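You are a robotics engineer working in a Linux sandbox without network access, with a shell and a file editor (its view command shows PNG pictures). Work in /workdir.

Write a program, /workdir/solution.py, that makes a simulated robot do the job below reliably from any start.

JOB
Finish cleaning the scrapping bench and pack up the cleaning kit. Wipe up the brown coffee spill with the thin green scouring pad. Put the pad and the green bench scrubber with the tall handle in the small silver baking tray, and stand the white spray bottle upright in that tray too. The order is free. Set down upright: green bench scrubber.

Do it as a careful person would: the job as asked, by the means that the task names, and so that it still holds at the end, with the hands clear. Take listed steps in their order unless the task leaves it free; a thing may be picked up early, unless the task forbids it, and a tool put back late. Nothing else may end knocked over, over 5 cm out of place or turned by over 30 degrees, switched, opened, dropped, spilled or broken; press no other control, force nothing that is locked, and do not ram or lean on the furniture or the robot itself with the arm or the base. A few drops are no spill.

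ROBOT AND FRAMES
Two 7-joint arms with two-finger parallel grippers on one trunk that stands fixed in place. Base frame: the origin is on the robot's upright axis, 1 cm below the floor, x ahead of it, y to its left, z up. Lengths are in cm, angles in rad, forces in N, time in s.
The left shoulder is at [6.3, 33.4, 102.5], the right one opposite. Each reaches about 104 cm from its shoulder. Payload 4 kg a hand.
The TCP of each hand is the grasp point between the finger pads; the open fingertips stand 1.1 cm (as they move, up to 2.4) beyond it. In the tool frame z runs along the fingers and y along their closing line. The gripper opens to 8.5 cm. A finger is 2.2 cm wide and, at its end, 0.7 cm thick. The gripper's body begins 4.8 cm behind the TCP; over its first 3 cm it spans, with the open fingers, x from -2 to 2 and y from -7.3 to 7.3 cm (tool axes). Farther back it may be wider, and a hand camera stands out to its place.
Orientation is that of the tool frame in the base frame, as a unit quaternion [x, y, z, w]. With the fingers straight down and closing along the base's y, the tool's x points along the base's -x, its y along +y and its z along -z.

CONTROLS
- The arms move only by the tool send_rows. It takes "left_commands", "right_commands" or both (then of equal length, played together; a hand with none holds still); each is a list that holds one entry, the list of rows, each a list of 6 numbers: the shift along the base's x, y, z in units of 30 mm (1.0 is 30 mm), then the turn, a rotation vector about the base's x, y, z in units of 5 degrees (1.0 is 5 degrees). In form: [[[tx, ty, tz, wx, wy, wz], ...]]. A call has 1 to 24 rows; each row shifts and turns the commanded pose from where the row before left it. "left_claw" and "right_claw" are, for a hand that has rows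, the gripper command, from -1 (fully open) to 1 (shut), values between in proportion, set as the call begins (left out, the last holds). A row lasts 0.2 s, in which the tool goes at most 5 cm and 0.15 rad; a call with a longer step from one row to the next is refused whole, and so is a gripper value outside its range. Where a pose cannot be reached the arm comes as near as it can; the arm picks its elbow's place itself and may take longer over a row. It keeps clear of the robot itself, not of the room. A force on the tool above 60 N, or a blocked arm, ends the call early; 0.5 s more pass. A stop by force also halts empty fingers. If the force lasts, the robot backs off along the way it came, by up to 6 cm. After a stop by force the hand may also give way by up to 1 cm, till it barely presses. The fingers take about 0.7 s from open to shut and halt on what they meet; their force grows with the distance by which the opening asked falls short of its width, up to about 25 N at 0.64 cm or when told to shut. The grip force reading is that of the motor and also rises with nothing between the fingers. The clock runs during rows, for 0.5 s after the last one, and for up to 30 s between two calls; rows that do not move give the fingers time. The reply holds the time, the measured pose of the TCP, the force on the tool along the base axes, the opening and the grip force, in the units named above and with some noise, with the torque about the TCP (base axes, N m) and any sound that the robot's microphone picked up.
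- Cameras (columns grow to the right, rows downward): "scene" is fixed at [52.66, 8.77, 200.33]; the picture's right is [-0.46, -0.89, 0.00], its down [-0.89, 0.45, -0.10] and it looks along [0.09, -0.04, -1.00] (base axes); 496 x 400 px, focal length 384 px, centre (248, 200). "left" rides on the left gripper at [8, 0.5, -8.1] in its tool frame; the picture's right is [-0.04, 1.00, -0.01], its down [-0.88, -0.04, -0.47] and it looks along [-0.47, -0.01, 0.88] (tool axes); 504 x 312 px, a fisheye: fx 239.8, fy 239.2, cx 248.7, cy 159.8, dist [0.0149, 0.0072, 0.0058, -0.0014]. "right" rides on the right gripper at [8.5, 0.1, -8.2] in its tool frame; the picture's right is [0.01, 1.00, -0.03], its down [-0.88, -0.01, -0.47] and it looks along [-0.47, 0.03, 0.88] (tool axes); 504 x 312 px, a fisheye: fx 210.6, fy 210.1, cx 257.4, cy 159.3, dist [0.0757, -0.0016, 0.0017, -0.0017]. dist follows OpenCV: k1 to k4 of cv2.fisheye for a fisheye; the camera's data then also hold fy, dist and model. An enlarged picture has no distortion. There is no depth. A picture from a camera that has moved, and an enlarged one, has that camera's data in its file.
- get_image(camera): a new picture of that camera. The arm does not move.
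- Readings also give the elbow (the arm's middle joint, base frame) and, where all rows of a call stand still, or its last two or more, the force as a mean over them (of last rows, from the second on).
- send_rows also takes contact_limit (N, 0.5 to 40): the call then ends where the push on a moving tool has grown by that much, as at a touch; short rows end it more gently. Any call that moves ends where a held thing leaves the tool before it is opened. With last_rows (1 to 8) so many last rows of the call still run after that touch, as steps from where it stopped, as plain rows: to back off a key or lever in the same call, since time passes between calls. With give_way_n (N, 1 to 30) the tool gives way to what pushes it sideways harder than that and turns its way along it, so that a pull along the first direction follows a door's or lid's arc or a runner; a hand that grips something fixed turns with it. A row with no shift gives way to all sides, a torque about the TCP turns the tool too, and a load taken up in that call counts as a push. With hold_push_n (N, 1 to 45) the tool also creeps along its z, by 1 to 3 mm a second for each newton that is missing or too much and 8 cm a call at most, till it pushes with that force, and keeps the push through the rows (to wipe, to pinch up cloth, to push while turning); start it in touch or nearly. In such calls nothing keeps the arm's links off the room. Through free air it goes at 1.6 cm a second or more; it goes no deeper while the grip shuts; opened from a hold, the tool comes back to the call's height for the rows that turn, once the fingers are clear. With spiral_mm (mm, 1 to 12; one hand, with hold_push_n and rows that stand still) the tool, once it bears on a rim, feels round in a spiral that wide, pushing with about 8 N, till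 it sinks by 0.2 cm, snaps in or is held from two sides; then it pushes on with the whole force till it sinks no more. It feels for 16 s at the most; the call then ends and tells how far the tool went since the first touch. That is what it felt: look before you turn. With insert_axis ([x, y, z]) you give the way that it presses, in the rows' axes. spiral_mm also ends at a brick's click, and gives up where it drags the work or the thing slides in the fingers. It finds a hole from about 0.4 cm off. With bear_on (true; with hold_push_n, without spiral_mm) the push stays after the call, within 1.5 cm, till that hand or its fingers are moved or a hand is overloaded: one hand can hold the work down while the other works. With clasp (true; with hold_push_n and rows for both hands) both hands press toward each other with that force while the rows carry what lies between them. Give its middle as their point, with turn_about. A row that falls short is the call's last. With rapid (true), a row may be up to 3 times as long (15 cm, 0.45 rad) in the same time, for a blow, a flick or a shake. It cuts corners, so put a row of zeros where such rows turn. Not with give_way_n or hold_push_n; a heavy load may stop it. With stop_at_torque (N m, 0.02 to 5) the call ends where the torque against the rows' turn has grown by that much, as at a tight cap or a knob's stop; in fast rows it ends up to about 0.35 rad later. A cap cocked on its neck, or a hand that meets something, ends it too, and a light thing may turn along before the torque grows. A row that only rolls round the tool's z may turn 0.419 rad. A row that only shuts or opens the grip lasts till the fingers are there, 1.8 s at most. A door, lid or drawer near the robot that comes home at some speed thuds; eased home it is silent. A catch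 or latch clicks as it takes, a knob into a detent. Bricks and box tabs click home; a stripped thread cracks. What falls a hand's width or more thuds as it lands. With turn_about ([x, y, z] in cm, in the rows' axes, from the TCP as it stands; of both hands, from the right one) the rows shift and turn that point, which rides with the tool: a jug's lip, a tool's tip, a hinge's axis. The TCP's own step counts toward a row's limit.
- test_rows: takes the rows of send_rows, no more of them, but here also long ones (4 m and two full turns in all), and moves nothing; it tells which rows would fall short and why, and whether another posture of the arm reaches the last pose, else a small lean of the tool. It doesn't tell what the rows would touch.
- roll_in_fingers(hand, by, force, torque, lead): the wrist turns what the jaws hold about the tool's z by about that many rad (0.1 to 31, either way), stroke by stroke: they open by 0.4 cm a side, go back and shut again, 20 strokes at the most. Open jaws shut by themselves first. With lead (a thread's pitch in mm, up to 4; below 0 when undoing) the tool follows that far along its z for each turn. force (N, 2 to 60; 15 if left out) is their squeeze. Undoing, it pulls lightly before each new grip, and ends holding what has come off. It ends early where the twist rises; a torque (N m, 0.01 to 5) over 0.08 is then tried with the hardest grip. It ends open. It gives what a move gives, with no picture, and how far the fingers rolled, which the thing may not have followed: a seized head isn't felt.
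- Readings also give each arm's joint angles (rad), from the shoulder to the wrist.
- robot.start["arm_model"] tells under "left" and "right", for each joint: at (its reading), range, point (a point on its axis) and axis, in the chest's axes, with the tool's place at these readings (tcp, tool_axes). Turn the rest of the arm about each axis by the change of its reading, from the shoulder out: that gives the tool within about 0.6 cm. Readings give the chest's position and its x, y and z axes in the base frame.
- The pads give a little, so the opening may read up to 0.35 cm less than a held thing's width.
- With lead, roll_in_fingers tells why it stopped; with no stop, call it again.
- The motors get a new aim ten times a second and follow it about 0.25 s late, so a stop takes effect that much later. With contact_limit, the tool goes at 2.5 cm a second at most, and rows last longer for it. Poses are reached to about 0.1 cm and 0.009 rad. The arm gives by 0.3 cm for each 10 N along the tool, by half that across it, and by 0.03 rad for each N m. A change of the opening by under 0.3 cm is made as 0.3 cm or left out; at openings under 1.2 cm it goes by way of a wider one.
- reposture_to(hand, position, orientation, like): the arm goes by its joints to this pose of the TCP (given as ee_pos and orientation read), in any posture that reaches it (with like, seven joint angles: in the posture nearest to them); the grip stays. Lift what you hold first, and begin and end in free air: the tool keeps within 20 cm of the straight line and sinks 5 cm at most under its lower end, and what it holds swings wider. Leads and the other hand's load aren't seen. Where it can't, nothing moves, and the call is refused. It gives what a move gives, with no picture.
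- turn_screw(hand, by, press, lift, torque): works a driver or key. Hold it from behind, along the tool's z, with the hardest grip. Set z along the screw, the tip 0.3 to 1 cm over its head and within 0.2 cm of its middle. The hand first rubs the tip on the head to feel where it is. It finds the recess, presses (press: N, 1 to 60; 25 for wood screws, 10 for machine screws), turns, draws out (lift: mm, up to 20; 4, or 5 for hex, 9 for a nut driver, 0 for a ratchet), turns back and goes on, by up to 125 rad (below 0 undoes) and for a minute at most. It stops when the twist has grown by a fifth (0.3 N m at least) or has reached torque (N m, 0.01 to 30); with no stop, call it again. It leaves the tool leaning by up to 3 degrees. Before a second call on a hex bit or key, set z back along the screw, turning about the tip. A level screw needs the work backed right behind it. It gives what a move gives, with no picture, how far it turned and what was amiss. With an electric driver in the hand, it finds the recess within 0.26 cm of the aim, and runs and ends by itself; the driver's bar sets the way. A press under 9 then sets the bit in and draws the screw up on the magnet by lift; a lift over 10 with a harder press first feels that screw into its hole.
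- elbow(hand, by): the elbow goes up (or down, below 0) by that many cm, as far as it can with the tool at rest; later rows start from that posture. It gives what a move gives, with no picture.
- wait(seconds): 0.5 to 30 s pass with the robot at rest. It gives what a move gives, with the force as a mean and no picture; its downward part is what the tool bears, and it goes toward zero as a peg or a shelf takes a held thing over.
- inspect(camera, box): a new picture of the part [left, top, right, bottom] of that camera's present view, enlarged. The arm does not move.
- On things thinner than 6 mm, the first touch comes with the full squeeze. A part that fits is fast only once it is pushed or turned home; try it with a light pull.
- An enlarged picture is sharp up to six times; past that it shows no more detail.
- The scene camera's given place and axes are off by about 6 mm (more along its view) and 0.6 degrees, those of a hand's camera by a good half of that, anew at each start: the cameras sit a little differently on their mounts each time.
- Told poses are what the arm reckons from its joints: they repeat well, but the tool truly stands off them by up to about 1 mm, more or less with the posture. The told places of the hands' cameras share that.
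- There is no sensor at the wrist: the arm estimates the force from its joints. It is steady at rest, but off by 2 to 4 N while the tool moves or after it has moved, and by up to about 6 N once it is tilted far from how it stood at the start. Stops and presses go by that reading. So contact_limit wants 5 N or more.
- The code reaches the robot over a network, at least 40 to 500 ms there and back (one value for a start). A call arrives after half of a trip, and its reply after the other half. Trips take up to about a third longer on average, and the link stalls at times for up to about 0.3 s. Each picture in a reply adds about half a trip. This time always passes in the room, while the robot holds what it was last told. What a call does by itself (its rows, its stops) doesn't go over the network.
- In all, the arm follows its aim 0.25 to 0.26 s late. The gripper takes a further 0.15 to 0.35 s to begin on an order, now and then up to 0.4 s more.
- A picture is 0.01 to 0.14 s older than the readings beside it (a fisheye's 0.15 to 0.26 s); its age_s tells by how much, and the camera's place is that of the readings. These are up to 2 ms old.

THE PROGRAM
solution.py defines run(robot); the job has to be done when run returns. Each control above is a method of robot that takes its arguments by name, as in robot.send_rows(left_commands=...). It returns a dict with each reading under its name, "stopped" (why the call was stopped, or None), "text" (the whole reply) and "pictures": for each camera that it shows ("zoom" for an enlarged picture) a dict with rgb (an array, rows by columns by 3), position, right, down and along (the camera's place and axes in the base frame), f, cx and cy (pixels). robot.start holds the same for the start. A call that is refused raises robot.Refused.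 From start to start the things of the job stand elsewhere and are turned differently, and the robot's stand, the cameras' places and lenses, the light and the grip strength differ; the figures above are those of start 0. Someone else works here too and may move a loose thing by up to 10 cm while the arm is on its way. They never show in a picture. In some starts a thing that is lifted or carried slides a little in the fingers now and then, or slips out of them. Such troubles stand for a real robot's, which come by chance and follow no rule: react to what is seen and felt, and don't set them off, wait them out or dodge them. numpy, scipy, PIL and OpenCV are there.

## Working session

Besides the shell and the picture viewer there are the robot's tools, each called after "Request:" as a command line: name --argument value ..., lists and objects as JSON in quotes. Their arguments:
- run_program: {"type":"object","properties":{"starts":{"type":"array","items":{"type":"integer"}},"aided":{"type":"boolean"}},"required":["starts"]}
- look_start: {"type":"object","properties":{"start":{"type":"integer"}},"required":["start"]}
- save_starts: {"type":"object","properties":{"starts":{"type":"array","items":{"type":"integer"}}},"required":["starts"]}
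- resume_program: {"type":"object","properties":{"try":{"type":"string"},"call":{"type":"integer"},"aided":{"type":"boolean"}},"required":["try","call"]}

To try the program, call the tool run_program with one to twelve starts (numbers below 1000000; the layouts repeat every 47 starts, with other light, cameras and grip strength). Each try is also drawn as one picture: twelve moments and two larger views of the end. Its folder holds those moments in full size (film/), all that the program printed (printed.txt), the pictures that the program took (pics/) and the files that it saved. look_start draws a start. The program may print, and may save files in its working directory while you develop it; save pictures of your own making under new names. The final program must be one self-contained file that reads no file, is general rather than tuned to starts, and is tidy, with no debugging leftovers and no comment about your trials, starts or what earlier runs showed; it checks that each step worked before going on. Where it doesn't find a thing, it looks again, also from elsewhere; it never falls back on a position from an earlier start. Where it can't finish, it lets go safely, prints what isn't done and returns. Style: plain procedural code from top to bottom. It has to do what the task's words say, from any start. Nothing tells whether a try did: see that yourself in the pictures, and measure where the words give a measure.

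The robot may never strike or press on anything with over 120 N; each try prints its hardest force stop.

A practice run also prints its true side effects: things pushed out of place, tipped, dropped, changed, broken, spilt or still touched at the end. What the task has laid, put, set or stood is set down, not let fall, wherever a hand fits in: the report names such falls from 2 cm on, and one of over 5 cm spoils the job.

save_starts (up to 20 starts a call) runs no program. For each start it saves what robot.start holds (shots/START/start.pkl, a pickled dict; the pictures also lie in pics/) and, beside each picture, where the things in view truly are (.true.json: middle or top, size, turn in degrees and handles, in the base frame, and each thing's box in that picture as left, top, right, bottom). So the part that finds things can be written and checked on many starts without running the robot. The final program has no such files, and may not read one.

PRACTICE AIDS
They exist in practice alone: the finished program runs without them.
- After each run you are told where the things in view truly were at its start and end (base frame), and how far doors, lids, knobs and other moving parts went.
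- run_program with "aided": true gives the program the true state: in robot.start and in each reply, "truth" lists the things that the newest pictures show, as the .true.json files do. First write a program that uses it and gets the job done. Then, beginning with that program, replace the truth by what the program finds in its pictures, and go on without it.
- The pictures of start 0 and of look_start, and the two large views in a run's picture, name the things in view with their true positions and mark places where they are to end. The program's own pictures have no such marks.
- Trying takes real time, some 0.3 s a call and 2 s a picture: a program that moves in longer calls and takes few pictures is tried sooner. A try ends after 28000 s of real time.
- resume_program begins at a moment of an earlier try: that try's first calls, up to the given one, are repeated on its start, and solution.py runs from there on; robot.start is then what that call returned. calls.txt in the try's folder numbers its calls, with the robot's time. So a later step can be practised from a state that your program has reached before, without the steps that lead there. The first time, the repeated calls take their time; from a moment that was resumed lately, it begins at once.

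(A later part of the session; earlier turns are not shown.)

```bash
cd /workdir/dev; ls; wc -l src/*.py; cat build.sh; cat wrap.py; cat mk.sh; cat lg.sh
```

```text
base0.py
build.sh
calib.pkl
col.py
ed.py
grasptab.py
head0.py
kin0.py
layouts.pkl
lg.sh
lib0.py
m0.png
m1.png
m_a.txt
m_b.txt
mk.sh
mock.py
mock0.py
mont.py
rr.py
shapefit.py
sol.py
src
survey.pkl
survey_tail.py
t1.py
t2.py
t3.py
t4.py
t5.py
t6.py
tq.py
util.py
vis0.py
vis1.py
vis2.py
vis3.py
vis4.py
vis5.py
wrap.py
   86 src/00_head.py
   27 src/05_shapes.py
   82 src/10_geometry.py
   91 src/20_arms.py
   50 src/25_calls.py
   99 src/30_room.py
  104 src/40_travel.py
   73 src/50_cameras.py
  145 src/55_things.py
   93 src/57_lines.py
   78 src/58_look.py
   98 src/60_places.py
  243 src/62_carry.py
  160 src/65_slide.py
  113 src/70_pad.py
   76 src/90_run.py
 1618 total
#!/bin/sh
cd /workdir/dev
cat src/*.py > sol.py
if [ "$1" = dev ]; then cat sol.py wrap.py > ../solution.py; else cp sol.py ../solution.py; fi
python -c "import sys; sys.path.insert(0,'/workdir'); import solution"


# ================================================================ DEV WRAPPER (logging only)
import pickle as _pk, traceback as _tb
_run = run
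_D = {"truth": {}, "log": [], "shots": [], "world": None, "t": 0.0, "pics": [], "calls": 0}
def _log(*a):
    _D["log"].append("%4d %6.1f " % (_D["calls"], _D["t"]) + " ".join(str(x) for x in a))
def _f(v, p=1): return "[" + " ".join("%.*f" % (p, x) for x in np.ravel(v)) + "]"
def _err(name, pose):
    t = _D["truth"].get(name)
    if not t or "yaw" not in t: return "no truth"
    h = {"pad": 0.45, "tray": 1.0, "scrubber": 10.2, "bottle": 13.5}[name]
    c = placed(pose, [(-0.3 if name == "bottle" else 0, 0, h)])[0]
    return "err %s yaw %.1f lean %.1f/%s" % (_f(c - t["centre"]), wrap(spot_of(pose)[2] - t["yaw"], 180 if name in ("pad", "tray") else 360), lean(pose), t.get("tilt"))
class _R:
    def __init__(s, r): s.r = r; s.start = r.start; s.Refused = r.Refused; s.note(r.start)
    def note(s, rep):
        for t in rep.get("truth", []) or []:
            n = t["name"].split()[-1]
            if "centre" in t: _D["truth"][n] = t
        _D["t"] = rep.get("t", _D["t"])
    def __getattr__(s, k):
        def f(**kw):
            _D["calls"] += 1
            try: rep = getattr(s.r, k)(**kw)
            except s.Refused as e:
                _log("REFUSED", k, e); raise
            s.note(rep)
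            if k in ("get_image", "inspect"):
                for c, p in rep["pictures"].items():
                    _D["pics"].append((kw["camera"], {**p, "rgb": cv2.imencode(".png", p["rgb"])[1]}))
            else:
                h = kw.get("hand") or ("left" if "left_commands" in kw else "right")
                extra = {a: round(b, 2) for a, b in kw.items() if isinstance(b, (int, float))}
                _log(" ", k[:4], h[0], len(kw.get(h + "_commands", [[]])[0]) or "", _f(rep[h + "_ee_pos"]), "F" + _f(rep[h + "_contact_force"], 0), "w%.2f" % rep[h + "_width"], extra or "", (rep["stopped"] or "")[:60])
            return rep
        return f
def _wrap(name, after=None):
    g = globals()[name]
    def f(*a, **kw):
        if after is None: _log(name, *[x if isinstance(x, str) else x.__name__ for x in a if isinstance(x, str) or type(x) is type(_log)])
        out = g(*a, **kw)
        if after: after(out, *a)
        return out
    f.__name__ = name
    globals()[name] = f
def _state(w): return _pk.loads(_pk.dumps({k: ({a: b for a, b in v.items() if a != "pictures"} if k == "readings" else v) for k, v in w.items() if k != "models"}))
def _views(out, robot, w, *a):
    _D["shots"].append({"world": _state(w), "pics": _D["pics"], "truth": dict(_D["truth"]), "t": _D["t"], "call": _D["calls"]}); _D["pics"] = []
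    _log("views #%d" % (len(_D["shots"]) - 1), len(out))
def _fit(out, *a): _D.setdefault("fits", []).append(out)
def _loc(out, w, name, views, *a):
    fits = _D.pop("fits", [])
    m = "m%.2f" % max(fits, key=lambda x: x["evidence"])["match"] if fits else ""
    _log("   ", name, "OK" if out else "NOT FOUND", m, *([_f(spot_of(w["poses"][name])), _err(name, w["poses"][name])] if name in w["poses"] else []))
def _locl(out, w, views, *a): _loc(out, w, w["load"]["name"], views)
for _n in ("wipe_spill", "pack_pad", "pinch_pad", "lay_pad", "pick_up", "set_down", "press_pad", "drag", "slide_pad", "survey", "let_go", "stand_up"):
    if _n in globals(): _wrap(_n)
_wrap("take_views", _views); _wrap("fit", _fit); _wrap("locate", _loc); _wrap("locate_load", _locl)
_print = print
def print(*a):
    _log("PRINT", *a); _print("%.0f" % _D["t"], *a)
def run(robot):
    t0 = time.process_time()
    try: _run(_R(robot))
    except Exception:
        _log(_tb.format_exc()); _print(_tb.format_exc()[-700:])
    finally:
        _print("t %.0f cpu %.0f" % (_D["t"], time.process_time() - t0))
        open("log.txt", "w").write("\n".join(_D["log"]) + "\n"); _pk.dump(_D["shots"], open("shots.pkl", "wb"))
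#!/bin/bash
# mk.sh "list of starts" "jitters"
cd /workdir/dev
OMP_NUM_THREADS=1 timeout 560 python mock.py "list($1)[::2]" "${2:-[0]}" > m_a.txt 2>&1 &
sleep 1
OMP_NUM_THREADS=1 timeout 560 python mock.py "list($1)[1::2]" "${2:-[0]}" > m_b.txt 2>&1
wait; cat m_a.txt m_b.txt | cut -c1-230
#!/bin/sh
# lg.sh run from to : compact log (drops side locates that are fine and idle repostures)
python - "$@" <<'P'
import sys,re,glob
f=glob.glob(f'/workdir/runs/{sys.argv[1]}/log.txt')[0]; a,b=(int(sys.argv[2]),int(sys.argv[3])) if len(sys.argv)>3 else (0,9999)
first=False; out=[]; last={}
for l in open(f):
    p=l.split()
    if not p or not p[0].isdigit(): print(l.rstrip()); continue
    if not a<=int(p[0])<=b: continue
    if p[2]=='views': first=True; v=p[3]; continue
    if p[2] in('pad','tray','scrubber','bottle'):
        m=re.search(r'err \[(.*?)\] yaw (\S+)',l); bad='NOT' in l or not m or max(abs(float(x)) for x in m[1].split())>.7 or abs(float(m[2]))>3
        if first or bad: print('   ',v,' '.join(p[2:]).replace('lean 0.0/0','').replace('OK ',''))
        first=False; continue
    if p[2]=='repo':
        pos=[round(float(x)) for x in re.search(r'\[(.*?)\]',l)[1].split()]
        if last.get(p[3])!=pos or 'stop' in l: print(p[0],'repo',p[3],*pos,l[l.index('stop'):].strip() if 'stop' in l else '')
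        last[p[3]]=pos; continue
    print(p[0],re.sub(r'stopped in row (\d+) \(\w+ hand\): the ',r'STOP\1 ',' '.join(p[2:])).replace("contact_limit","cl").replace("'",""))
P
```

```bash
cd /workdir/dev/src; cat 00_head.py 05_shapes.py 10_geometry.py 20_arms.py 25_calls.py
```

```text
"""Wipe up the spill with the scouring pad, then pack the pad, the scrubber and the bottle into the tray.

The pad is wider than the jaws open. It is slid under the fingertips over the spill and on to the
bench's front edge, pinched there and laid in the tray. The scrubber is carried by its handle and the
bottle by its neck. Lengths are in cm; angles are in degrees, except for joints and rotation vectors.
"""
import time

import cv2
import numpy as np
from scipy import ndimage
from scipy.linalg import block_diag
from scipy.spatial import ConvexHull
from scipy.spatial.transform import Rotation

HANDS = ("left", "right")
CAMERAS = ("scene", "left", "right")
TALL = ("bottle", "scrubber")
OTHER = {"left": "right", "right": "left"}
UP = np.array([0.0, 0.0, 1.0])
GRID = np.stack(np.meshgrid(np.arange(-10.0, 140.0), np.arange(-135.0, 135.0), 0.0, indexing="ij"), -1)[:, :, 0]
RANDOM = np.random.default_rng(0)

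OPEN = 8.5
LEAST_ELBOW_BEND = 0.15
ROLL_JOINT_RESERVE = 0.2
BLOCKED = 1000.0
HOVER = 4.0
STAND_OFF = 13.0
RETREAT = 10.0
CARRYING_HEIGHT = 4.4
ROWS_BETWEEN_LOOKS = 13
# How far, and toward which bearing, the middle of a carry may leave the straight line.
DETOURS = np.array([(0, 0)] + [(far, angle + 3 * far) for far in (9, 19) for angle in range(0, 360, 60)])
LOOKOUT_SIDE = 85
ROUNDS = 20
STROKE = 22.0
SLIDE_STEP = 0.28
PINCH_WIDTH = 3.8
LAYING_WIDTH = 4.0
HANDLE_TOP = np.array([-6.87, 0.0, 19.6])
HANDLE_AXIS = np.array([-0.41, 0.0, 0.91])
CLEAR_WIDTHS = {"scrubber": 5.6, "bottle": OPEN}
# Weights in N: of the things, and of the arm as it bears on its elbow, its wrist and its TCP.
WEIGHTS = {"scrubber": 2.5, "bottle": 8.0}
ARM_WEIGHTS = np.array([19.4, 19.0, 11.4])
SHOULDER_TORQUE = 34.3
HELD_WIDTHS = {"pad": (0.2, 1.4), "scrubber": (1.2, 3.2), "bottle": (1.5, 5.2)}
RUBBING = np.array([(3, 2, 0), (-3, 2, 0), (3, -2, 0), (-3, -2, 0), (3, 0, 0), (-3, 0, 0)])
PAD_THICKNESS = 0.9
PAD_BEHIND_EDGE = 2.2
TRAY_FLOOR = 0.35
# Half length and half width of each foot, and of the room inside the tray.
FEET = {"pad": (7.5, 5.0), "scrubber": (8.5, 4.1), "bottle": (5.4, 2.9), "tray": (15.0, 11.0)}
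TRAY_ROOM = np.array([14.3, 10.3])
# Holds on the bottle's neck that keep the fingers under its trigger: the least and the most angle between
# the hand's side and the trigger's, the height, the tool's pitch, and a cost.
NECK_HOLDS = [(140, 180, 19.1, 0, 0), (140, 180, 19.1, 10, 0.5), (80, 135, 18.3, 0, 3), (95, 135, 18.3, 10, 3),
              (70, 100, 18.2, -8, 4), (30, 65, 18.0, -16, 7), (0, 25, 17.5, -8, 4)]
USUAL_BENCH_HEIGHT = 92.0
PICTURE_AGE = 0.3
# How far off the setup may be at first: each camera's shift and turn on its mount, then the bench's height.
SETUP_SPREAD = np.append(np.repeat([0.7, 0.01, 0.35, 0.006, 0.35, 0.006], 3), 3.0)
SETUP_DRIFT = np.append(0.03 * SETUP_SPREAD[:18], 0.01)

# Boxes (lowest corner, highest corner) to keep clear of, each in its owner's frame. A thing's frame
# lies under the middle of its foot; the bench's lies on its front edge, with x toward the wall.
BOXES = {
    "robot": [((-8, -3, 70), (-2, 3, 220)), ((-9, -47, 0), (18, 47, 75)), ((-99, -200, 0), (-26, 200, 220)),
              ((1, 27.5, 70), (11.5, 39, 107.5)), ((1, -39, 70), (11.5, -27.5, 107.5))],
    "bench": [((0, -200, -99), (70, 200, 0)), ((60, -200, 0), (99, 200, 99)), ((51, -200, 29), (99, 200, 99)),
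              ((8, -200, 52), (99, 200, 130))],
    "tray": [((-15, -11, 0), (-14, 11, 2)), ((14, -11, 0), (15, 11, 2)),
             ((-15, -11, 0), (15, -10, 2)), ((-15, 10, 0), (15, 11, 2))],
    "pad": [((-7.5, -5, 0), (7.5, 5, 0.9))],
    "scrubber": [((-8.5, -4.1, 0), (8.5, 4.1, 4)), ((-4.5, -1.1, 4), (0.3, 1.1, 13)),
                 ((-8, -1.1, 13), (-3, 1.1, 20.5))],
    "bottle": [((-5.25, -2.9, 0), (5.25, 2.9, 15)), ((-5.85, -1.6, 15), (3.9, 1.6, 27))],
}

# Balls round the arm: (share of the way along the bone, radius), and (x, y, z, radius) in the tool frame.
UPPER_ARM_BALLS = np.array([(0.4, 5.3), (0.6, 5.3), (0.8, 5.8), (1.0, 7.0)])
FOREARM_BALLS = np.array([(0.22, 6.0), (0.42, 4.8), (0.6, 4.3), (0.8, 5.0), (1.0, 5.7)])
HAND_BALLS = np.array([(0, 0, -25.5, 5.0), (0, 0, -20.5, 4.2), (0, 0, -16, 4.6), (0, 0, -12, 4.3), (0, 0, -8.3, 4.1),
                       (5.8, 2.3, -15.5, 2.9), (5.8, -2.3, -15.5, 2.9), (8.4, 0, -9.3, 2.4), (-4.4, 0, -9.8, 2.5)])

# What the things look like: convex parts of one colour, each wrapped round level sections
# (z, middle x, half length, half width, roundness from 0 for a rectangle to 1 for an ellipse).
PARTS = {
    "pad": [("green", [(0, 0, 7.35, 4.9, 0), (0.85, 0, 7.35, 4.9, 0)])],
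    "scrubber": [("lime", [(0, 0, 8.45, 3.95, 0), (0.7, 0, 8.45, 3.95, 0)]),
                 ("white", [(0.9, 0, 7.45, 4.15, 1), (1.8, 0, 6.85, 3.6, 1), (5.7, -0.4, 1.85, 1.05, 1)]),
                 ("lime", [(5.7, -1.25, 1.0, 1.05, 1), (8.8, -2, 1.1, 1.07, 1)]),
                 ("lime", [(8.8, -2, 1.1, 1.07, 1), (19.6, -6.87, 1.1, 1.07, 1), (20.25, -6.35, 0.3, 0.6, 1)])],
    "bottle": [("white", [(0.3, 0, 5.2, 2.8, 0.8), (9.3, 0, 5.35, 2.9, 0.8), (11.9, 0, 4.6, 2.55, 0.8),
                          (18.4, 0, 1.35, 1.35, 1)]),
               ("teal", [(20.8, 0, 1.6, 1.6, 1), (22.6, 0, 1.6, 1.6, 1)]),
               ("teal", [(20.1, -4.1, 0.28, 0.56, 0), (22, -4.35, 0.33, 0.56, 0)]),
               ("teal", [(22, -4.35, 0.33, 0.56, 0), (24.45, -3.75, 0.36, 0.56, 0)]),
               ("teal", [(25.2, -5.2, 0.58, 0.73, 0), (26.7, -5.2, 0.58, 0.73, 0)]),
               ("white", [(23.9, 1.4, 2.3, 1.2, 0.2), (24.95, -0.45, 3.95, 1.2, 0.2), (26.4, -0.8, 3.6, 1.2, 0.2),
                          (26.85, -1.6, 2.8, 1.1, 0.2)])],
}
# Pairs of a bright and a dark line: round the tray's rim and floor (half length, half width, height),
# and along the bench's edge (depth behind it).
TRAY_CONTRASTS = np.array([[(14.9, 10.9, 1.7), (15.3, 11.3, 1.7)], [(14.9, 10.9, 1.7), (15.25, 11.25, 1.7)],
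                           [(14, 10, 0.5), (14.4, 10.4, 0.5)], [(14.4, 10.4, 0.5), (14, 10, 0.5)]])
EDGE_CONTRASTS = np.array([(0.25, -0.25), (0.25, 0.75), (0.9, 1.45)])
ALONG_EDGE = np.arange(-60.0, 61.0, 2.0)
# Hue, the spread allowed round it, and the saturations at which a colour begins and is full.
COLOURS = {"green": (130, 30, 0.08, 0.35), "lime": (84, 20, 0.2, 0.6), "teal": (185, 24, 0.12, 0.5),
           "brown": (25, 30, 0.3, 0.6)}

# ---------------------------------------------------------------- geometry

def turn(axes, degrees):
    """The rotation matrix, or a stack of them, for one angle about each of the named axes."""
    degrees = np.atleast_1d(degrees)
    matrices = Rotation.from_euler(axes, degrees.reshape(-1, len(axes)), degrees=True).as_matrix()
    return matrices.reshape(degrees.shape[:-1] + (3, 3))


def frame(position=(0, 0, 0), rotation=np.eye(3)):
    """One 4x4 pose, or a stack of them."""
    position, rotation = np.asarray(position, float), np.asarray(rotation, float)
    pose = np.zeros(np.broadcast_shapes(position.shape[:-1], rotation.shape[:-2]) + (4, 4))
    pose[..., :3, :3], pose[..., :3, 3], pose[..., 3, 3] = rotation, position, 1.0
    return pose


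def shifted(pose, by):
    return frame(pose[..., :3, 3] + np.asarray(by, float), pose[..., :3, :3])


def backed(tool, distance):
    return shifted(tool, -distance * tool[..., :3, 2])


def placed(pose, points):
    """Points given in the frame of each pose, in the base frame."""
    return np.asarray(points, float) @ np.swapaxes(pose[..., :3, :3], -1, -2) + pose[..., None, :3, 3]


def heading(degrees):
    angle = np.radians(degrees)
    return np.stack([np.cos(angle), np.sin(angle), 0 * angle], -1)


def bearing(vector):
    return np.degrees(np.arctan2(vector[..., 1], vector[..., 0]))


def wrap(degrees, period=360.0):
    return (degrees + period / 2) % period - period / 2


def length(vector):
    return np.linalg.norm(vector, axis=-1)


def turn_between(first, second):
    """Rotation vectors, in base axes, that lead from the first poses to the second."""
    change = second[..., :3, :3] @ np.swapaxes(first[..., :3, :3], -1, -2)
    return Rotation.from_matrix(change.reshape(-1, 3, 3)).as_rotvec().reshape(change.shape[:-1])


def apart(first, second):
    """How unlike two poses are: their distance, and 1 cm for each 0.1 rad of turn."""
    return length(first[..., :3, 3] - second[..., :3, 3]) + 10 * length(turn_between(first, second))


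def lean(pose):
    return np.degrees(np.arccos(np.clip(pose[2, 2], -1, 1)))


def between(first, second, steps):
    """Evenly spaced poses after the first, up to and with the second."""
    first, second = np.broadcast_arrays(first, second)
    share = np.arange(1, steps + 1)[:, None] / steps
    turns = turn_between(first, second)[..., None, :] * share
    rotation = Rotation.from_rotvec(turns.reshape(-1, 3)).as_matrix().reshape(turns.shape + (3,))
    start, end = first[..., None, :3, 3], second[..., None, :3, 3]
    return frame(start + share * (end - start), rotation @ first[..., None, :3, :3])


def combinations(*choices):
    """Every combination of the choices, as one flat array for each."""
    return [values.ravel() for values in np.meshgrid(*choices, indexing="ij")]


def aim(azimuth, pitch, roll=0.0):
    """Tool axes: fingers toward azimuth, pitch below level, camera on top at no roll."""
    angles = np.stack(np.broadcast_arrays(azimuth, np.add(pitch, 90.0), np.add(roll, 180.0)), -1)
    return turn("ZYZ", angles)

# ---------------------------------------------------------------- arm kinematics

def read_arm(start, hand):
    """The joints of one arm, in the base frame."""
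    model = start["arm_model"][hand]
    chest = frame(start["chest position"], Rotation.from_matrix(np.transpose(start["chest axes"])).as_matrix())
    axes = np.array(model["axis"]) @ chest[:3, :3].T
    arm = {"at": np.array(model["at"]), "range": np.array(model["range"]), "torque": SHOULDER_TORQUE,
           "points": placed(chest, model["point"]), "axes": axes / length(axes)[:, None],
           "tool": chest @ frame(model["tcp"], Rotation.from_matrix(np.transpose(model["tool_axes"])).as_matrix())}
    points, axes, tool = chain(arm, np.zeros(7))
    arm.update(shoulder=points[1], signs=np.sign(axes.sum(1)), straight=tool[:3, :3],
               bones=np.diff([points[1, 2], points[3, 2], points[5, 2], tool[2, 3]]))
    return arm


def chain(arm, joints):
    """Joint places, joint axes and tool pose for each set of joint angles."""
    rotation = np.broadcast_to(np.eye(3), joints.shape[:-1] + (3, 3))
    shift = np.zeros(joints.shape[:-1] + (3,))
    points, axes = [], []
    for index, (point, axis) in enumerate(zip(arm["points"], arm["axes"])):
        points.append(rotation @ point + shift)
        axes.append(rotation @ axis)
        angle = (joints[..., index] - arm["at"][index])[..., None, None]
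        cross = np.cross(np.eye(3), axis)
        rotation = rotation @ (np.eye(3) + np.sin(angle) * cross + (1 - np.cos(angle)) * (cross @ cross))
        shift = points[-1] - rotation @ point
    return np.stack(points, -2), np.stack(axes, -2), frame(shift, rotation) @ arm["tool"]


def settle(arm, joints, goal, rounds):
    """The least joint motion toward the goal poses, and the miss that remains."""
    for count in range(rounds + 1):
        points, axes, tool = chain(arm, joints)
        twist = np.cross(tool[..., :3, :3], goal[..., :3, :3], axis=-2).sum(-1) / 2
        error = np.concatenate([(goal[..., :3, 3] - tool[..., :3, 3]) / 100, twist], -1)
        if count == rounds:
            return joints, 100 * length(error)
        effect = np.concatenate([np.cross(axes, tool[..., None, :3, 3] - points) / 100, axes], -1)
        square = np.swapaxes(effect, -1, -2) @ effect + 2e-5 * np.eye(6)
        step = (effect @ np.linalg.solve(square, error[..., None]))[..., 0]
        joints = joints + step / np.maximum(1.0, np.abs(step).max(-1, keepdims=True) / 0.5)


def slack(arm, joints, miss):
    """How far the joints are from their ends; below zero where the pose is out of reach."""
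    room = np.minimum(joints - arm["range"][:, 0], arm["range"][:, 1] - joints)
    room[..., 3] = np.minimum(room[..., 3], joints[..., 3] - LEAST_ELBOW_BEND)
    room[..., ::2] -= ROLL_JOINT_RESERVE
    return np.where(miss < 0.3, room.min(-1), -1.0)


def spare_torque(arm, joints, weight):
    """How many N m the shoulder's motor has left with this weight in the hand."""
    points, axes, tool = chain(arm, joints)
    levers = np.stack([points[..., 3, :], points[..., 5, :], tool[..., :3, 3]], -1) - arm["shoulder"][:, None]
    moment = np.cross(levers @ (ARM_WEIGHTS + (0, 0, weight)), UP) / 100
    return arm["torque"] - np.abs((moment * axes[..., 1, :]).sum(-1))


def posture(arm, goals, swivel=0.0):
    """Joint angles and slack for a stack of poses, the elbow swivelled from its highest place."""
    upper, fore, hand = arm["bones"]
    reach = goals[:, :3, 3] - hand * goals[:, :3, 2] - arm["shoulder"]
    span = length(reach)
    bend = np.arccos(np.clip((span ** 2 - upper ** 2 - fore ** 2) / (2 * upper * fore), -0.95, 0.99))
    tilt = np.arccos(reach[:, 2] / span) - np.arctan2(fore * np.sin(bend), upper + fore * np.cos(bend))
    shoulder = (Rotation.from_rotvec(reach * (np.radians(swivel) / span)[:, None])
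                * Rotation.from_euler("ZY", np.column_stack([np.radians(bearing(reach)), tilt])))
    forearm = (shoulder * Rotation.from_rotvec(bend[:, None] * [0, 1, 0])).as_matrix()
    wrist = np.swapaxes(forearm, 1, 2) @ goals[:, :3, :3] @ arm["straight"].T
    triples = []
    for m in (shoulder.as_matrix(), wrist):
        one, other = (np.column_stack([np.arctan2(sign * m[:, 1, 2], sign * m[:, 0, 2]),
                                       sign * np.arccos(np.clip(m[:, 2, 2], -1, 1)),
                                       np.arctan2(sign * m[:, 2, 1], -sign * m[:, 2, 0])]) for sign in (1, -1))
        triples.append(np.where((length(one) < length(other))[:, None], one, other))
    joints, miss = settle(arm, np.column_stack([triples[0], bend, triples[1]]) * arm["signs"], goals, 5)
    return joints, slack(arm, joints, miss)


def track(arm, joints, paths):
    """The joint angles that rows along each path lead to, and their slack."""
    trail, slacks = [], []
    for index in range(paths.shape[1]):
        joints, miss = settle(arm, joints, paths[:, index], 3)
        trail.append(joints)
        slacks.append(slack(arm, joints, miss))
    return np.stack(trail, 1), np.stack(slacks, 1)


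# ---------------------------------------------------------------- readings and straight moves

def tool_now(world, hand):
    readings = world["readings"]
    return frame(readings[hand + "_ee_pos"], Rotation.from_quat(readings[hand + "_orientation"]).as_matrix())


def joints_now(world, hand):
    return np.array(world["readings"][hand + "_joint angles"])


def opening(world, hand):
    return float(np.clip(world["readings"][hand + "_width"], 0.0, OPEN))


def require(condition, trouble):
    if not condition:
        raise RuntimeError(trouble)


def follow(robot, world, hand, path, width=None, **options):
    """Send one row for each pose of the path; tells whether all of them ran."""
    poses = np.concatenate([[tool_now(world, hand)], path])
    rows = np.hstack([np.diff(poses[:, :3, 3], axis=0) / 3, np.degrees(turn_between(poses[:-1], poses[1:])) / 5])
    if width is not None:
        options[hand + "_claw"] = float(1 - 2 * width / OPEN)
    for first in range(0, len(rows), 24):
        world["readings"] = robot.send_rows(**{hand + "_commands": [rows[first:first + 24].tolist()]}, **options)
        if world["readings"]["stopped"]:
            return False
    return True


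def steps(first, second, step=2.0):
    """The poses of the rows that lead straight from one pose to another, so many cm a row."""
    rows = max(length(second[:3, 3] - first[:3, 3]) / step, length(turn_between(first, second)) / 0.08, 1)
    return between(first, second, int(np.ceil(rows)))


def move(robot, world, hand, goal, step=2.0, **options):
    """Go straight to a pose; tells whether nothing stopped the hand."""
    return follow(robot, world, hand, steps(tool_now(world, hand), goal, step), **options)


def set_jaws(robot, world, hand, width):
    if abs(opening(world, hand) - width) > 0.25:
        follow(robot, world, hand, [tool_now(world, hand)], width)
    return opening(world, hand)
```

```bash
cd /workdir/dev/src; cat 30_room.py 40_travel.py 50_cameras.py
```

```text
# ---------------------------------------------------------------- keeping clear

def fingertip(width):
    """How far the fingertips stand beyond the TCP at an opening."""
    return np.sqrt(5.7 ** 2 - (width / 2 - 0.47) ** 2) - 3.25


def balls(arm, joints, width):
    """Centres and radii of the balls that wrap an arm and its hand."""
    points, _, tool = chain(arm, joints)
    shoulder, elbow, wrist = (points[..., None, index, :] for index in (1, 3, 5))
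    tip = fingertip(width)
    finger = np.array([(0, width / 2 + 0.7, tip - 1.0, 1.25), (0, width / 2 + 0.7, tip - 2.8, 1.3),
                       (0, width / 2 + 1.7, tip - 4.4, 1.8), (0, 4.7 + width / 15, -6.0 - width / 6, 1.9)])
    hand = np.vstack([HAND_BALLS, finger, finger * (1, -1, 1, 1)])
    centres = [shoulder + UPPER_ARM_BALLS[:, :1] * (elbow - shoulder), elbow + FOREARM_BALLS[:, :1] * (wrist - elbow),
               placed(tool, hand[:, :3])]
    return np.concatenate(centres, -2), np.concatenate([UPPER_ARM_BALLS[:, 1], FOREARM_BALLS[:, 1], hand[:, 3]])


def balls_now(world, hand):
    return balls(world["arms"][hand], joints_now(world, hand), opening(world, hand))


def unease(gap, wanted):
    """A cost that grows as a gap falls short of the wanted one and is prohibitive at a touch."""
    return 10 * np.maximum(1 - gap / wanted, 0) ** 3 + np.where(gap < 0.25, BLOCKED * (1.25 - gap), 0)


def crowding(world, hand, centres, radii, spared=(), wanted=5.0):
    """The cost of how near each set of balls comes to the room, the things and the other arm at its lookout."""
    flat = centres.reshape(-1, 3).T.astype(np.float32)
    other = OTHER[hand]
    others, other_radii = (part.astype(np.float32) for part in balls(world["arms"][other], world["lookouts"][other], OPEN))
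    squares = (others ** 2).sum(1)[:, None] - 2 * others @ flat + (flat ** 2).sum(0)
    distance = (np.sqrt(np.abs(squares)) - other_radii[:, None]).min(0).reshape(centres.shape[:-1])
    cost = unease((distance - radii).min(-1) - 3.0, wanted)
    for name in sorted(set(world["poses"]) - set(spared)):
        inverse = np.linalg.inv(world["poses"][name]).astype(np.float32)
        local = inverse[:3, :3] @ flat + inverse[:3, 3:]
        for low, high in np.array(BOXES[name], np.float32)[..., None]:
            outside = np.maximum(low - local, local - high)
            distance = np.sqrt((np.maximum(outside, 0) ** 2).sum(0)) + np.minimum(outside.max(0), 0)
            cost = cost + unease((distance.reshape(centres.shape[:-1]) - radii).min(-1), wanted)
    return cost


def strain(least_slack):
    return 10 * np.maximum(1 - least_slack / 0.4, 0) ** 2 + BLOCKED * (least_slack < 0.03)


def stance(world, hand, tools, width, spared=()):
    """The best joint angles for each tool pose, and their cost."""
    arm = world["arms"][hand]
    joints, costs = np.zeros((len(tools), 7)), np.full(len(tools), 2 * BLOCKED)
    todo = length(backed(tools, arm["bones"][2])[:, :3, 3] - arm["shoulder"]) < arm["bones"][:2].sum()
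    for swivel in (0, 35, -35):
        todo &= costs > 3
        if todo.any():
            tried, room = posture(arm, tools[todo], swivel)
            cost = strain(room) + crowding(world, hand, *balls(arm, tried, width), spared) + abs(swivel) / 35
            joints[todo] = np.where((cost < costs[todo])[:, None], tried, joints[todo])
            costs[todo] = np.minimum(cost, costs[todo])
    return joints, costs


def along(world, hand, joints, paths, width, spared=()):
    """The joint angles and the cost at each pose of each path, setting out from the given joint angles."""
    arm = world["arms"][hand]
    trail, room = track(arm, joints, paths)
    return trail, strain(room) + crowding(world, hand, *balls(arm, trail, width), spared)


def cheapest(costs, count):
    """The indices of so many of the lowest costs, without the blocked ones."""
    order = np.argsort(costs)[:count]
    return order[costs[order] < BLOCKED]


def worsening(costs):
    """By how much the costs along each way exceed what they have to be, coming from its two ends."""
    onward, backward = (np.minimum.accumulate(costs[..., ::way], axis=-1)[..., ::way] for way in (1, -1))
    return costs - np.maximum(onward, backward)


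def improve(cost_of, guesses, spread, rounds, keep):
    """Random search: the best few guesses are varied less and less. Gives guesses and costs, best first."""
    costs = cost_of(guesses)
    for scale in np.geomspace(1.0, 0.1, rounds):
        parents = np.resize(np.argsort(costs)[:keep], len(guesses))
        guesses, costs = guesses[parents], costs[parents]
        varied = guesses + scale * np.asarray(spread) * RANDOM.standard_normal(guesses.shape)
        varied_costs = cost_of(varied)
        better = varied_costs < costs
        guesses[better], costs[better] = varied[better], varied_costs[better]
    order = np.argsort(costs)
    return guesses[order], costs[order]


# ---------------------------------------------------------------- travel through free air

def joint_route(world, hand, goal):
    """Joint angles to pass on a clear way to the goal angles."""
    arm, start = world["arms"][hand], joints_now(world, hand)
    carried = [world["load"]["name"]] if world["load"].get("hand") == hand else []

    def costs_along(routes):
        share = np.linspace(0, 1, 36 // (routes.shape[1] - 1))[:, None]
        joints = routes[:, :-1, None] + share * np.diff(routes, axis=1)[:, :, None]
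        centres, radii = balls(arm, joints, opening(world, hand))
        for name in carried:
            skin = placed(chain(arm, joints)[2] @ np.linalg.inv(world["load"]["grip"]), world["models"][name]["skin"][:8])
            centres, radii = np.concatenate([centres, skin], -2), np.append(radii, np.zeros(8))
        costs = crowding(world, hand, centres, radii, carried, wanted=9.0) + strain(slack(arm, joints, 0.0)) / 3
        return costs.reshape(len(routes), -1)

    def through(vias):
        return np.concatenate([np.tile(start, (len(vias), 1, 1)), vias, np.tile(goal, (len(vias), 1, 1))], 1)

    def cost_of(vias):
        routes = through(vias)
        costs, legs = costs_along(routes), length(np.diff(routes, axis=1))
        return 2 * costs.mean(1) + worsening(costs).max(1) + legs.sum(1)

    if worsening(costs_along(np.array([[start, goal]]))).max() < 1.0:
        return [goal]
    straight = np.tile(start + np.array([[1 / 3], [2 / 3]]) * (goal - start), (32, 1, 1))
    for spread in (0.25, 0.5, 0.8):
        vias, _ = improve(cost_of, straight, spread, rounds=22, keep=3)
        if worsening(costs_along(through(vias[:1]))).max() < 16 * spread:
            return [*vias[0], goal]
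    raise RuntimeError(f"no clear way for the {hand} arm")


def travel(robot, world, hand, goal):
    """Go by the joints, in legs on which the tool keeps near the straight line."""
    arm, start = world["arms"][hand], joints_now(world, hand)
    if np.abs(goal - start).max() < 0.2 and apart(chain(arm, goal)[2], tool_now(world, hand)) < 0.6:
        return
    route = joint_route(world, hand, goal)
    while route:
        start = joints_now(world, hand)
        tools = chain(arm, np.linspace(start, route[0], 12))[2]
        way = tools[:, :3, 3]
        if length(way - np.linspace(way[0], way[-1], 12)).max() > 14 or way[:, 2].min() < way[[0, -1], 2].min() - 3:
            route.insert(0, (start + route[0]) / 2)
            continue
        try:
            world["readings"] = robot.reposture_to(
                hand=hand, position=way[-1].tolist(), like=route[0].tolist(),
                orientation=Rotation.from_matrix(tools[-1, :3, :3]).as_quat().tolist())
        except robot.Refused:
            require(np.abs(route[0] - start).max() > 0.3, f"the {hand} arm finds no way on")
            route.insert(0, (start + route[0]) / 2)
            continue
        require(not world["readings"]["stopped"], f"the {hand} arm was stopped on its way")
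        route.pop(0)


def lookout(world, hand, target, side):
    """Joint angles near the shoulder, swung out so far to the side, from which the hand's camera sees the target."""
    arm = world["arms"][hand]
    swing, out, height = combinations(np.arange(-60, 131, 10), (22, 29, 36), (22, 28, 34))
    around = bearing(target - arm["shoulder"]) + np.sign(arm["shoulder"][1]) * swing
    wrist = arm["shoulder"] + out[:, None] * heading(around) + height[:, None] * UP
    sight = target - wrist
    rotation = aim(bearing(sight), np.degrees(np.arcsin(-sight[:, 2] / length(sight))) - 10)
    joints, room = posture(arm, frame(wrist + arm["bones"][2] * rotation[:, :, 2], rotation))
    centres, radii = balls(arm, joints, OPEN)
    rays = target + np.column_stack(combinations((-25, -12, 0, 12), np.arange(-36, 37, 12), -8)) - world["scene camera"]
    off_ray = length(np.cross((centres - world["scene camera"])[:, :, None], rays / length(rays)[:, None]))
    shading = (off_ray < radii[:, None]).any(1).mean(1)
    cost = crowding(world, hand, centres, radii, wanted=10.0) + strain(room) + 12 * shading
    return joints[np.argmin(cost + ((swing - side) / 40) ** 2 - (height + out) / 20)]


def lift_fingers(robot, world):
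    """Take the fingertips off the pad, if they are on it."""
    hand, world["pressing"] = world["pressing"], None
    if hand:
        move(robot, world, hand, shifted(tool_now(world, hand), HOVER * UP), step=1.0)


def park(robot, world, hand):
    lift_fingers(robot, world)
    travel(robot, world, hand, world["lookouts"][hand])


def reach_out(robot, world, hand, joints):
    """Bring one arm to work; the other waits at its lookout."""
    park(robot, world, OTHER[hand])
    world["working"] = hand
    travel(robot, world, hand, joints)


def stand_back(robot, world, side=None):
    """Bring both arms to their lookouts: to new ones, if told how far out to the side."""
    for hand in (world["working"], OTHER[world["working"]]):
        if side is not None:
            world["lookouts"][hand] = lookout(world, hand, world["middle"], side)
        park(robot, world, hand)


# ---------------------------------------------------------------- cameras

def grey_of(picture):
    """The colour that the steel of the bench has in a camera."""
    lit = picture["rgb"][picture["rgb"].min(-1) > 45].astype(np.float32)
    return np.median(lit / lit.mean(1, keepdims=True), axis=0) * np.median(lit.mean(1))


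def make_view(world, camera, picture):
    """A picture as maps of how much each pixel has of each colour."""
    grey = world["greys"].setdefault(camera, grey_of(picture))
    rgb = cv2.GaussianBlur(picture["rgb"].astype(np.float32) / grey, (0, 0), 0.6)
    hue, saturation, value = cv2.split(cv2.cvtColor(rgb, cv2.COLOR_RGB2HSV))
    maps = {colour: np.clip((spread - np.abs(wrap(hue - middle))) / 6, 0, 1) * np.clip(value / 0.15 - 1.5, 0, 1)
            * np.clip((saturation - faint) / (full - faint), 0, 1)
            for colour, (middle, spread, faint, full) in COLOURS.items()}
    _, green, blue = cv2.split(rgb)
    maps["tint"] = 2 * (blue - green) / (green + 0.3)
    maps["white"] = np.maximum(2 * np.log(blue.clip(0.1) / 0.7) + 2 * maps["tint"], 1.4 * maps["teal"])
    maps["light"] = np.log(rgb.mean(-1) + 0.5)
    axes = Rotation.from_matrix(np.column_stack([picture["right"], picture["down"], picture["along"]])).as_matrix()
    return {"camera": CAMERAS.index(camera), "told": frame(picture["position"], axes), "lens": picture, "maps": maps}


def take_views(robot, world, cameras=CAMERAS):
    time.sleep(PICTURE_AGE)
    return [make_view(world, camera, robot.get_image(camera=camera)["pictures"][camera]) for camera in cameras]


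def eye_of(view, setup):
    """A camera's pose. The setup holds each camera's shift and turn on its mount, then the bench's height."""
    shift, twist = setup[:18].reshape(3, 2, 3)[view["camera"]]
    return view["told"] @ frame(shift, Rotation.from_rotvec(twist).as_matrix())


def sample(view, eye, image, points):
    """The values of an image where the view shows the points; NaN outside of it."""
    lens = view["lens"]
    x, y, z = np.moveaxis((points - eye[:3, 3]) @ eye[:3, :3], -1, 0)
    radius = np.hypot(x, y) + 1e-9
    angle = np.arctan2(radius, z)
    if lens.get("model") == "fisheye":
        scale = angle * np.polyval([*lens["dist"][::-1], 1.0], angle ** 2) / radius
    else:
        scale = np.tan(angle) / radius
    scale = np.where(angle < 1.05, scale, 1e6)
    pixels = [lens["cy"] + lens.get("fy", lens["f"]) * scale * y - 0.5, lens["cx"] + lens["f"] * scale * x - 0.5]
    return ndimage.map_coordinates(image, pixels, order=1, cval=np.nan)


def hidden(world, eye, points, poses):
    """Which of the points lie behind an arm, or behind a thing at one of these poses."""
    sight = points - eye[:3, 3]
    behind = np.zeros(len(points), bool)
    for hand in HANDS:
        centres, radii = balls_now(world, hand)
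        centres = centres - eye[:3, 3]
        nearest = np.clip(sight @ centres.T / length(sight)[:, None], 0, length(sight)[:, None])
        behind |= ((length(centres) ** 2 - nearest ** 2 < radii ** 2) & (length(centres) > radii + 1)).any(1)
    for name in set(poses) & set(PARTS):
        inverse = np.linalg.inv(poses[name])
        for planes in world["models"][name]["planes"]:
            rate = sight @ inverse[:3, :3].T @ planes[:, :3].T + 1e-12
            share = -(planes @ inverse @ eye[:, 3] + 0.1) / rate
            behind |= np.where(rate < 0, share, 0).max(1, initial=0) < np.where(rate > 0, share, 1).min(1, initial=1)
    return behind


def in_sight(world, view, points):
    eye = eye_of(view, world["setup"])
    return ~np.isnan(sample(view, eye, view["maps"]["light"], points)) & ~hidden(world, eye, points, world["poses"])
```

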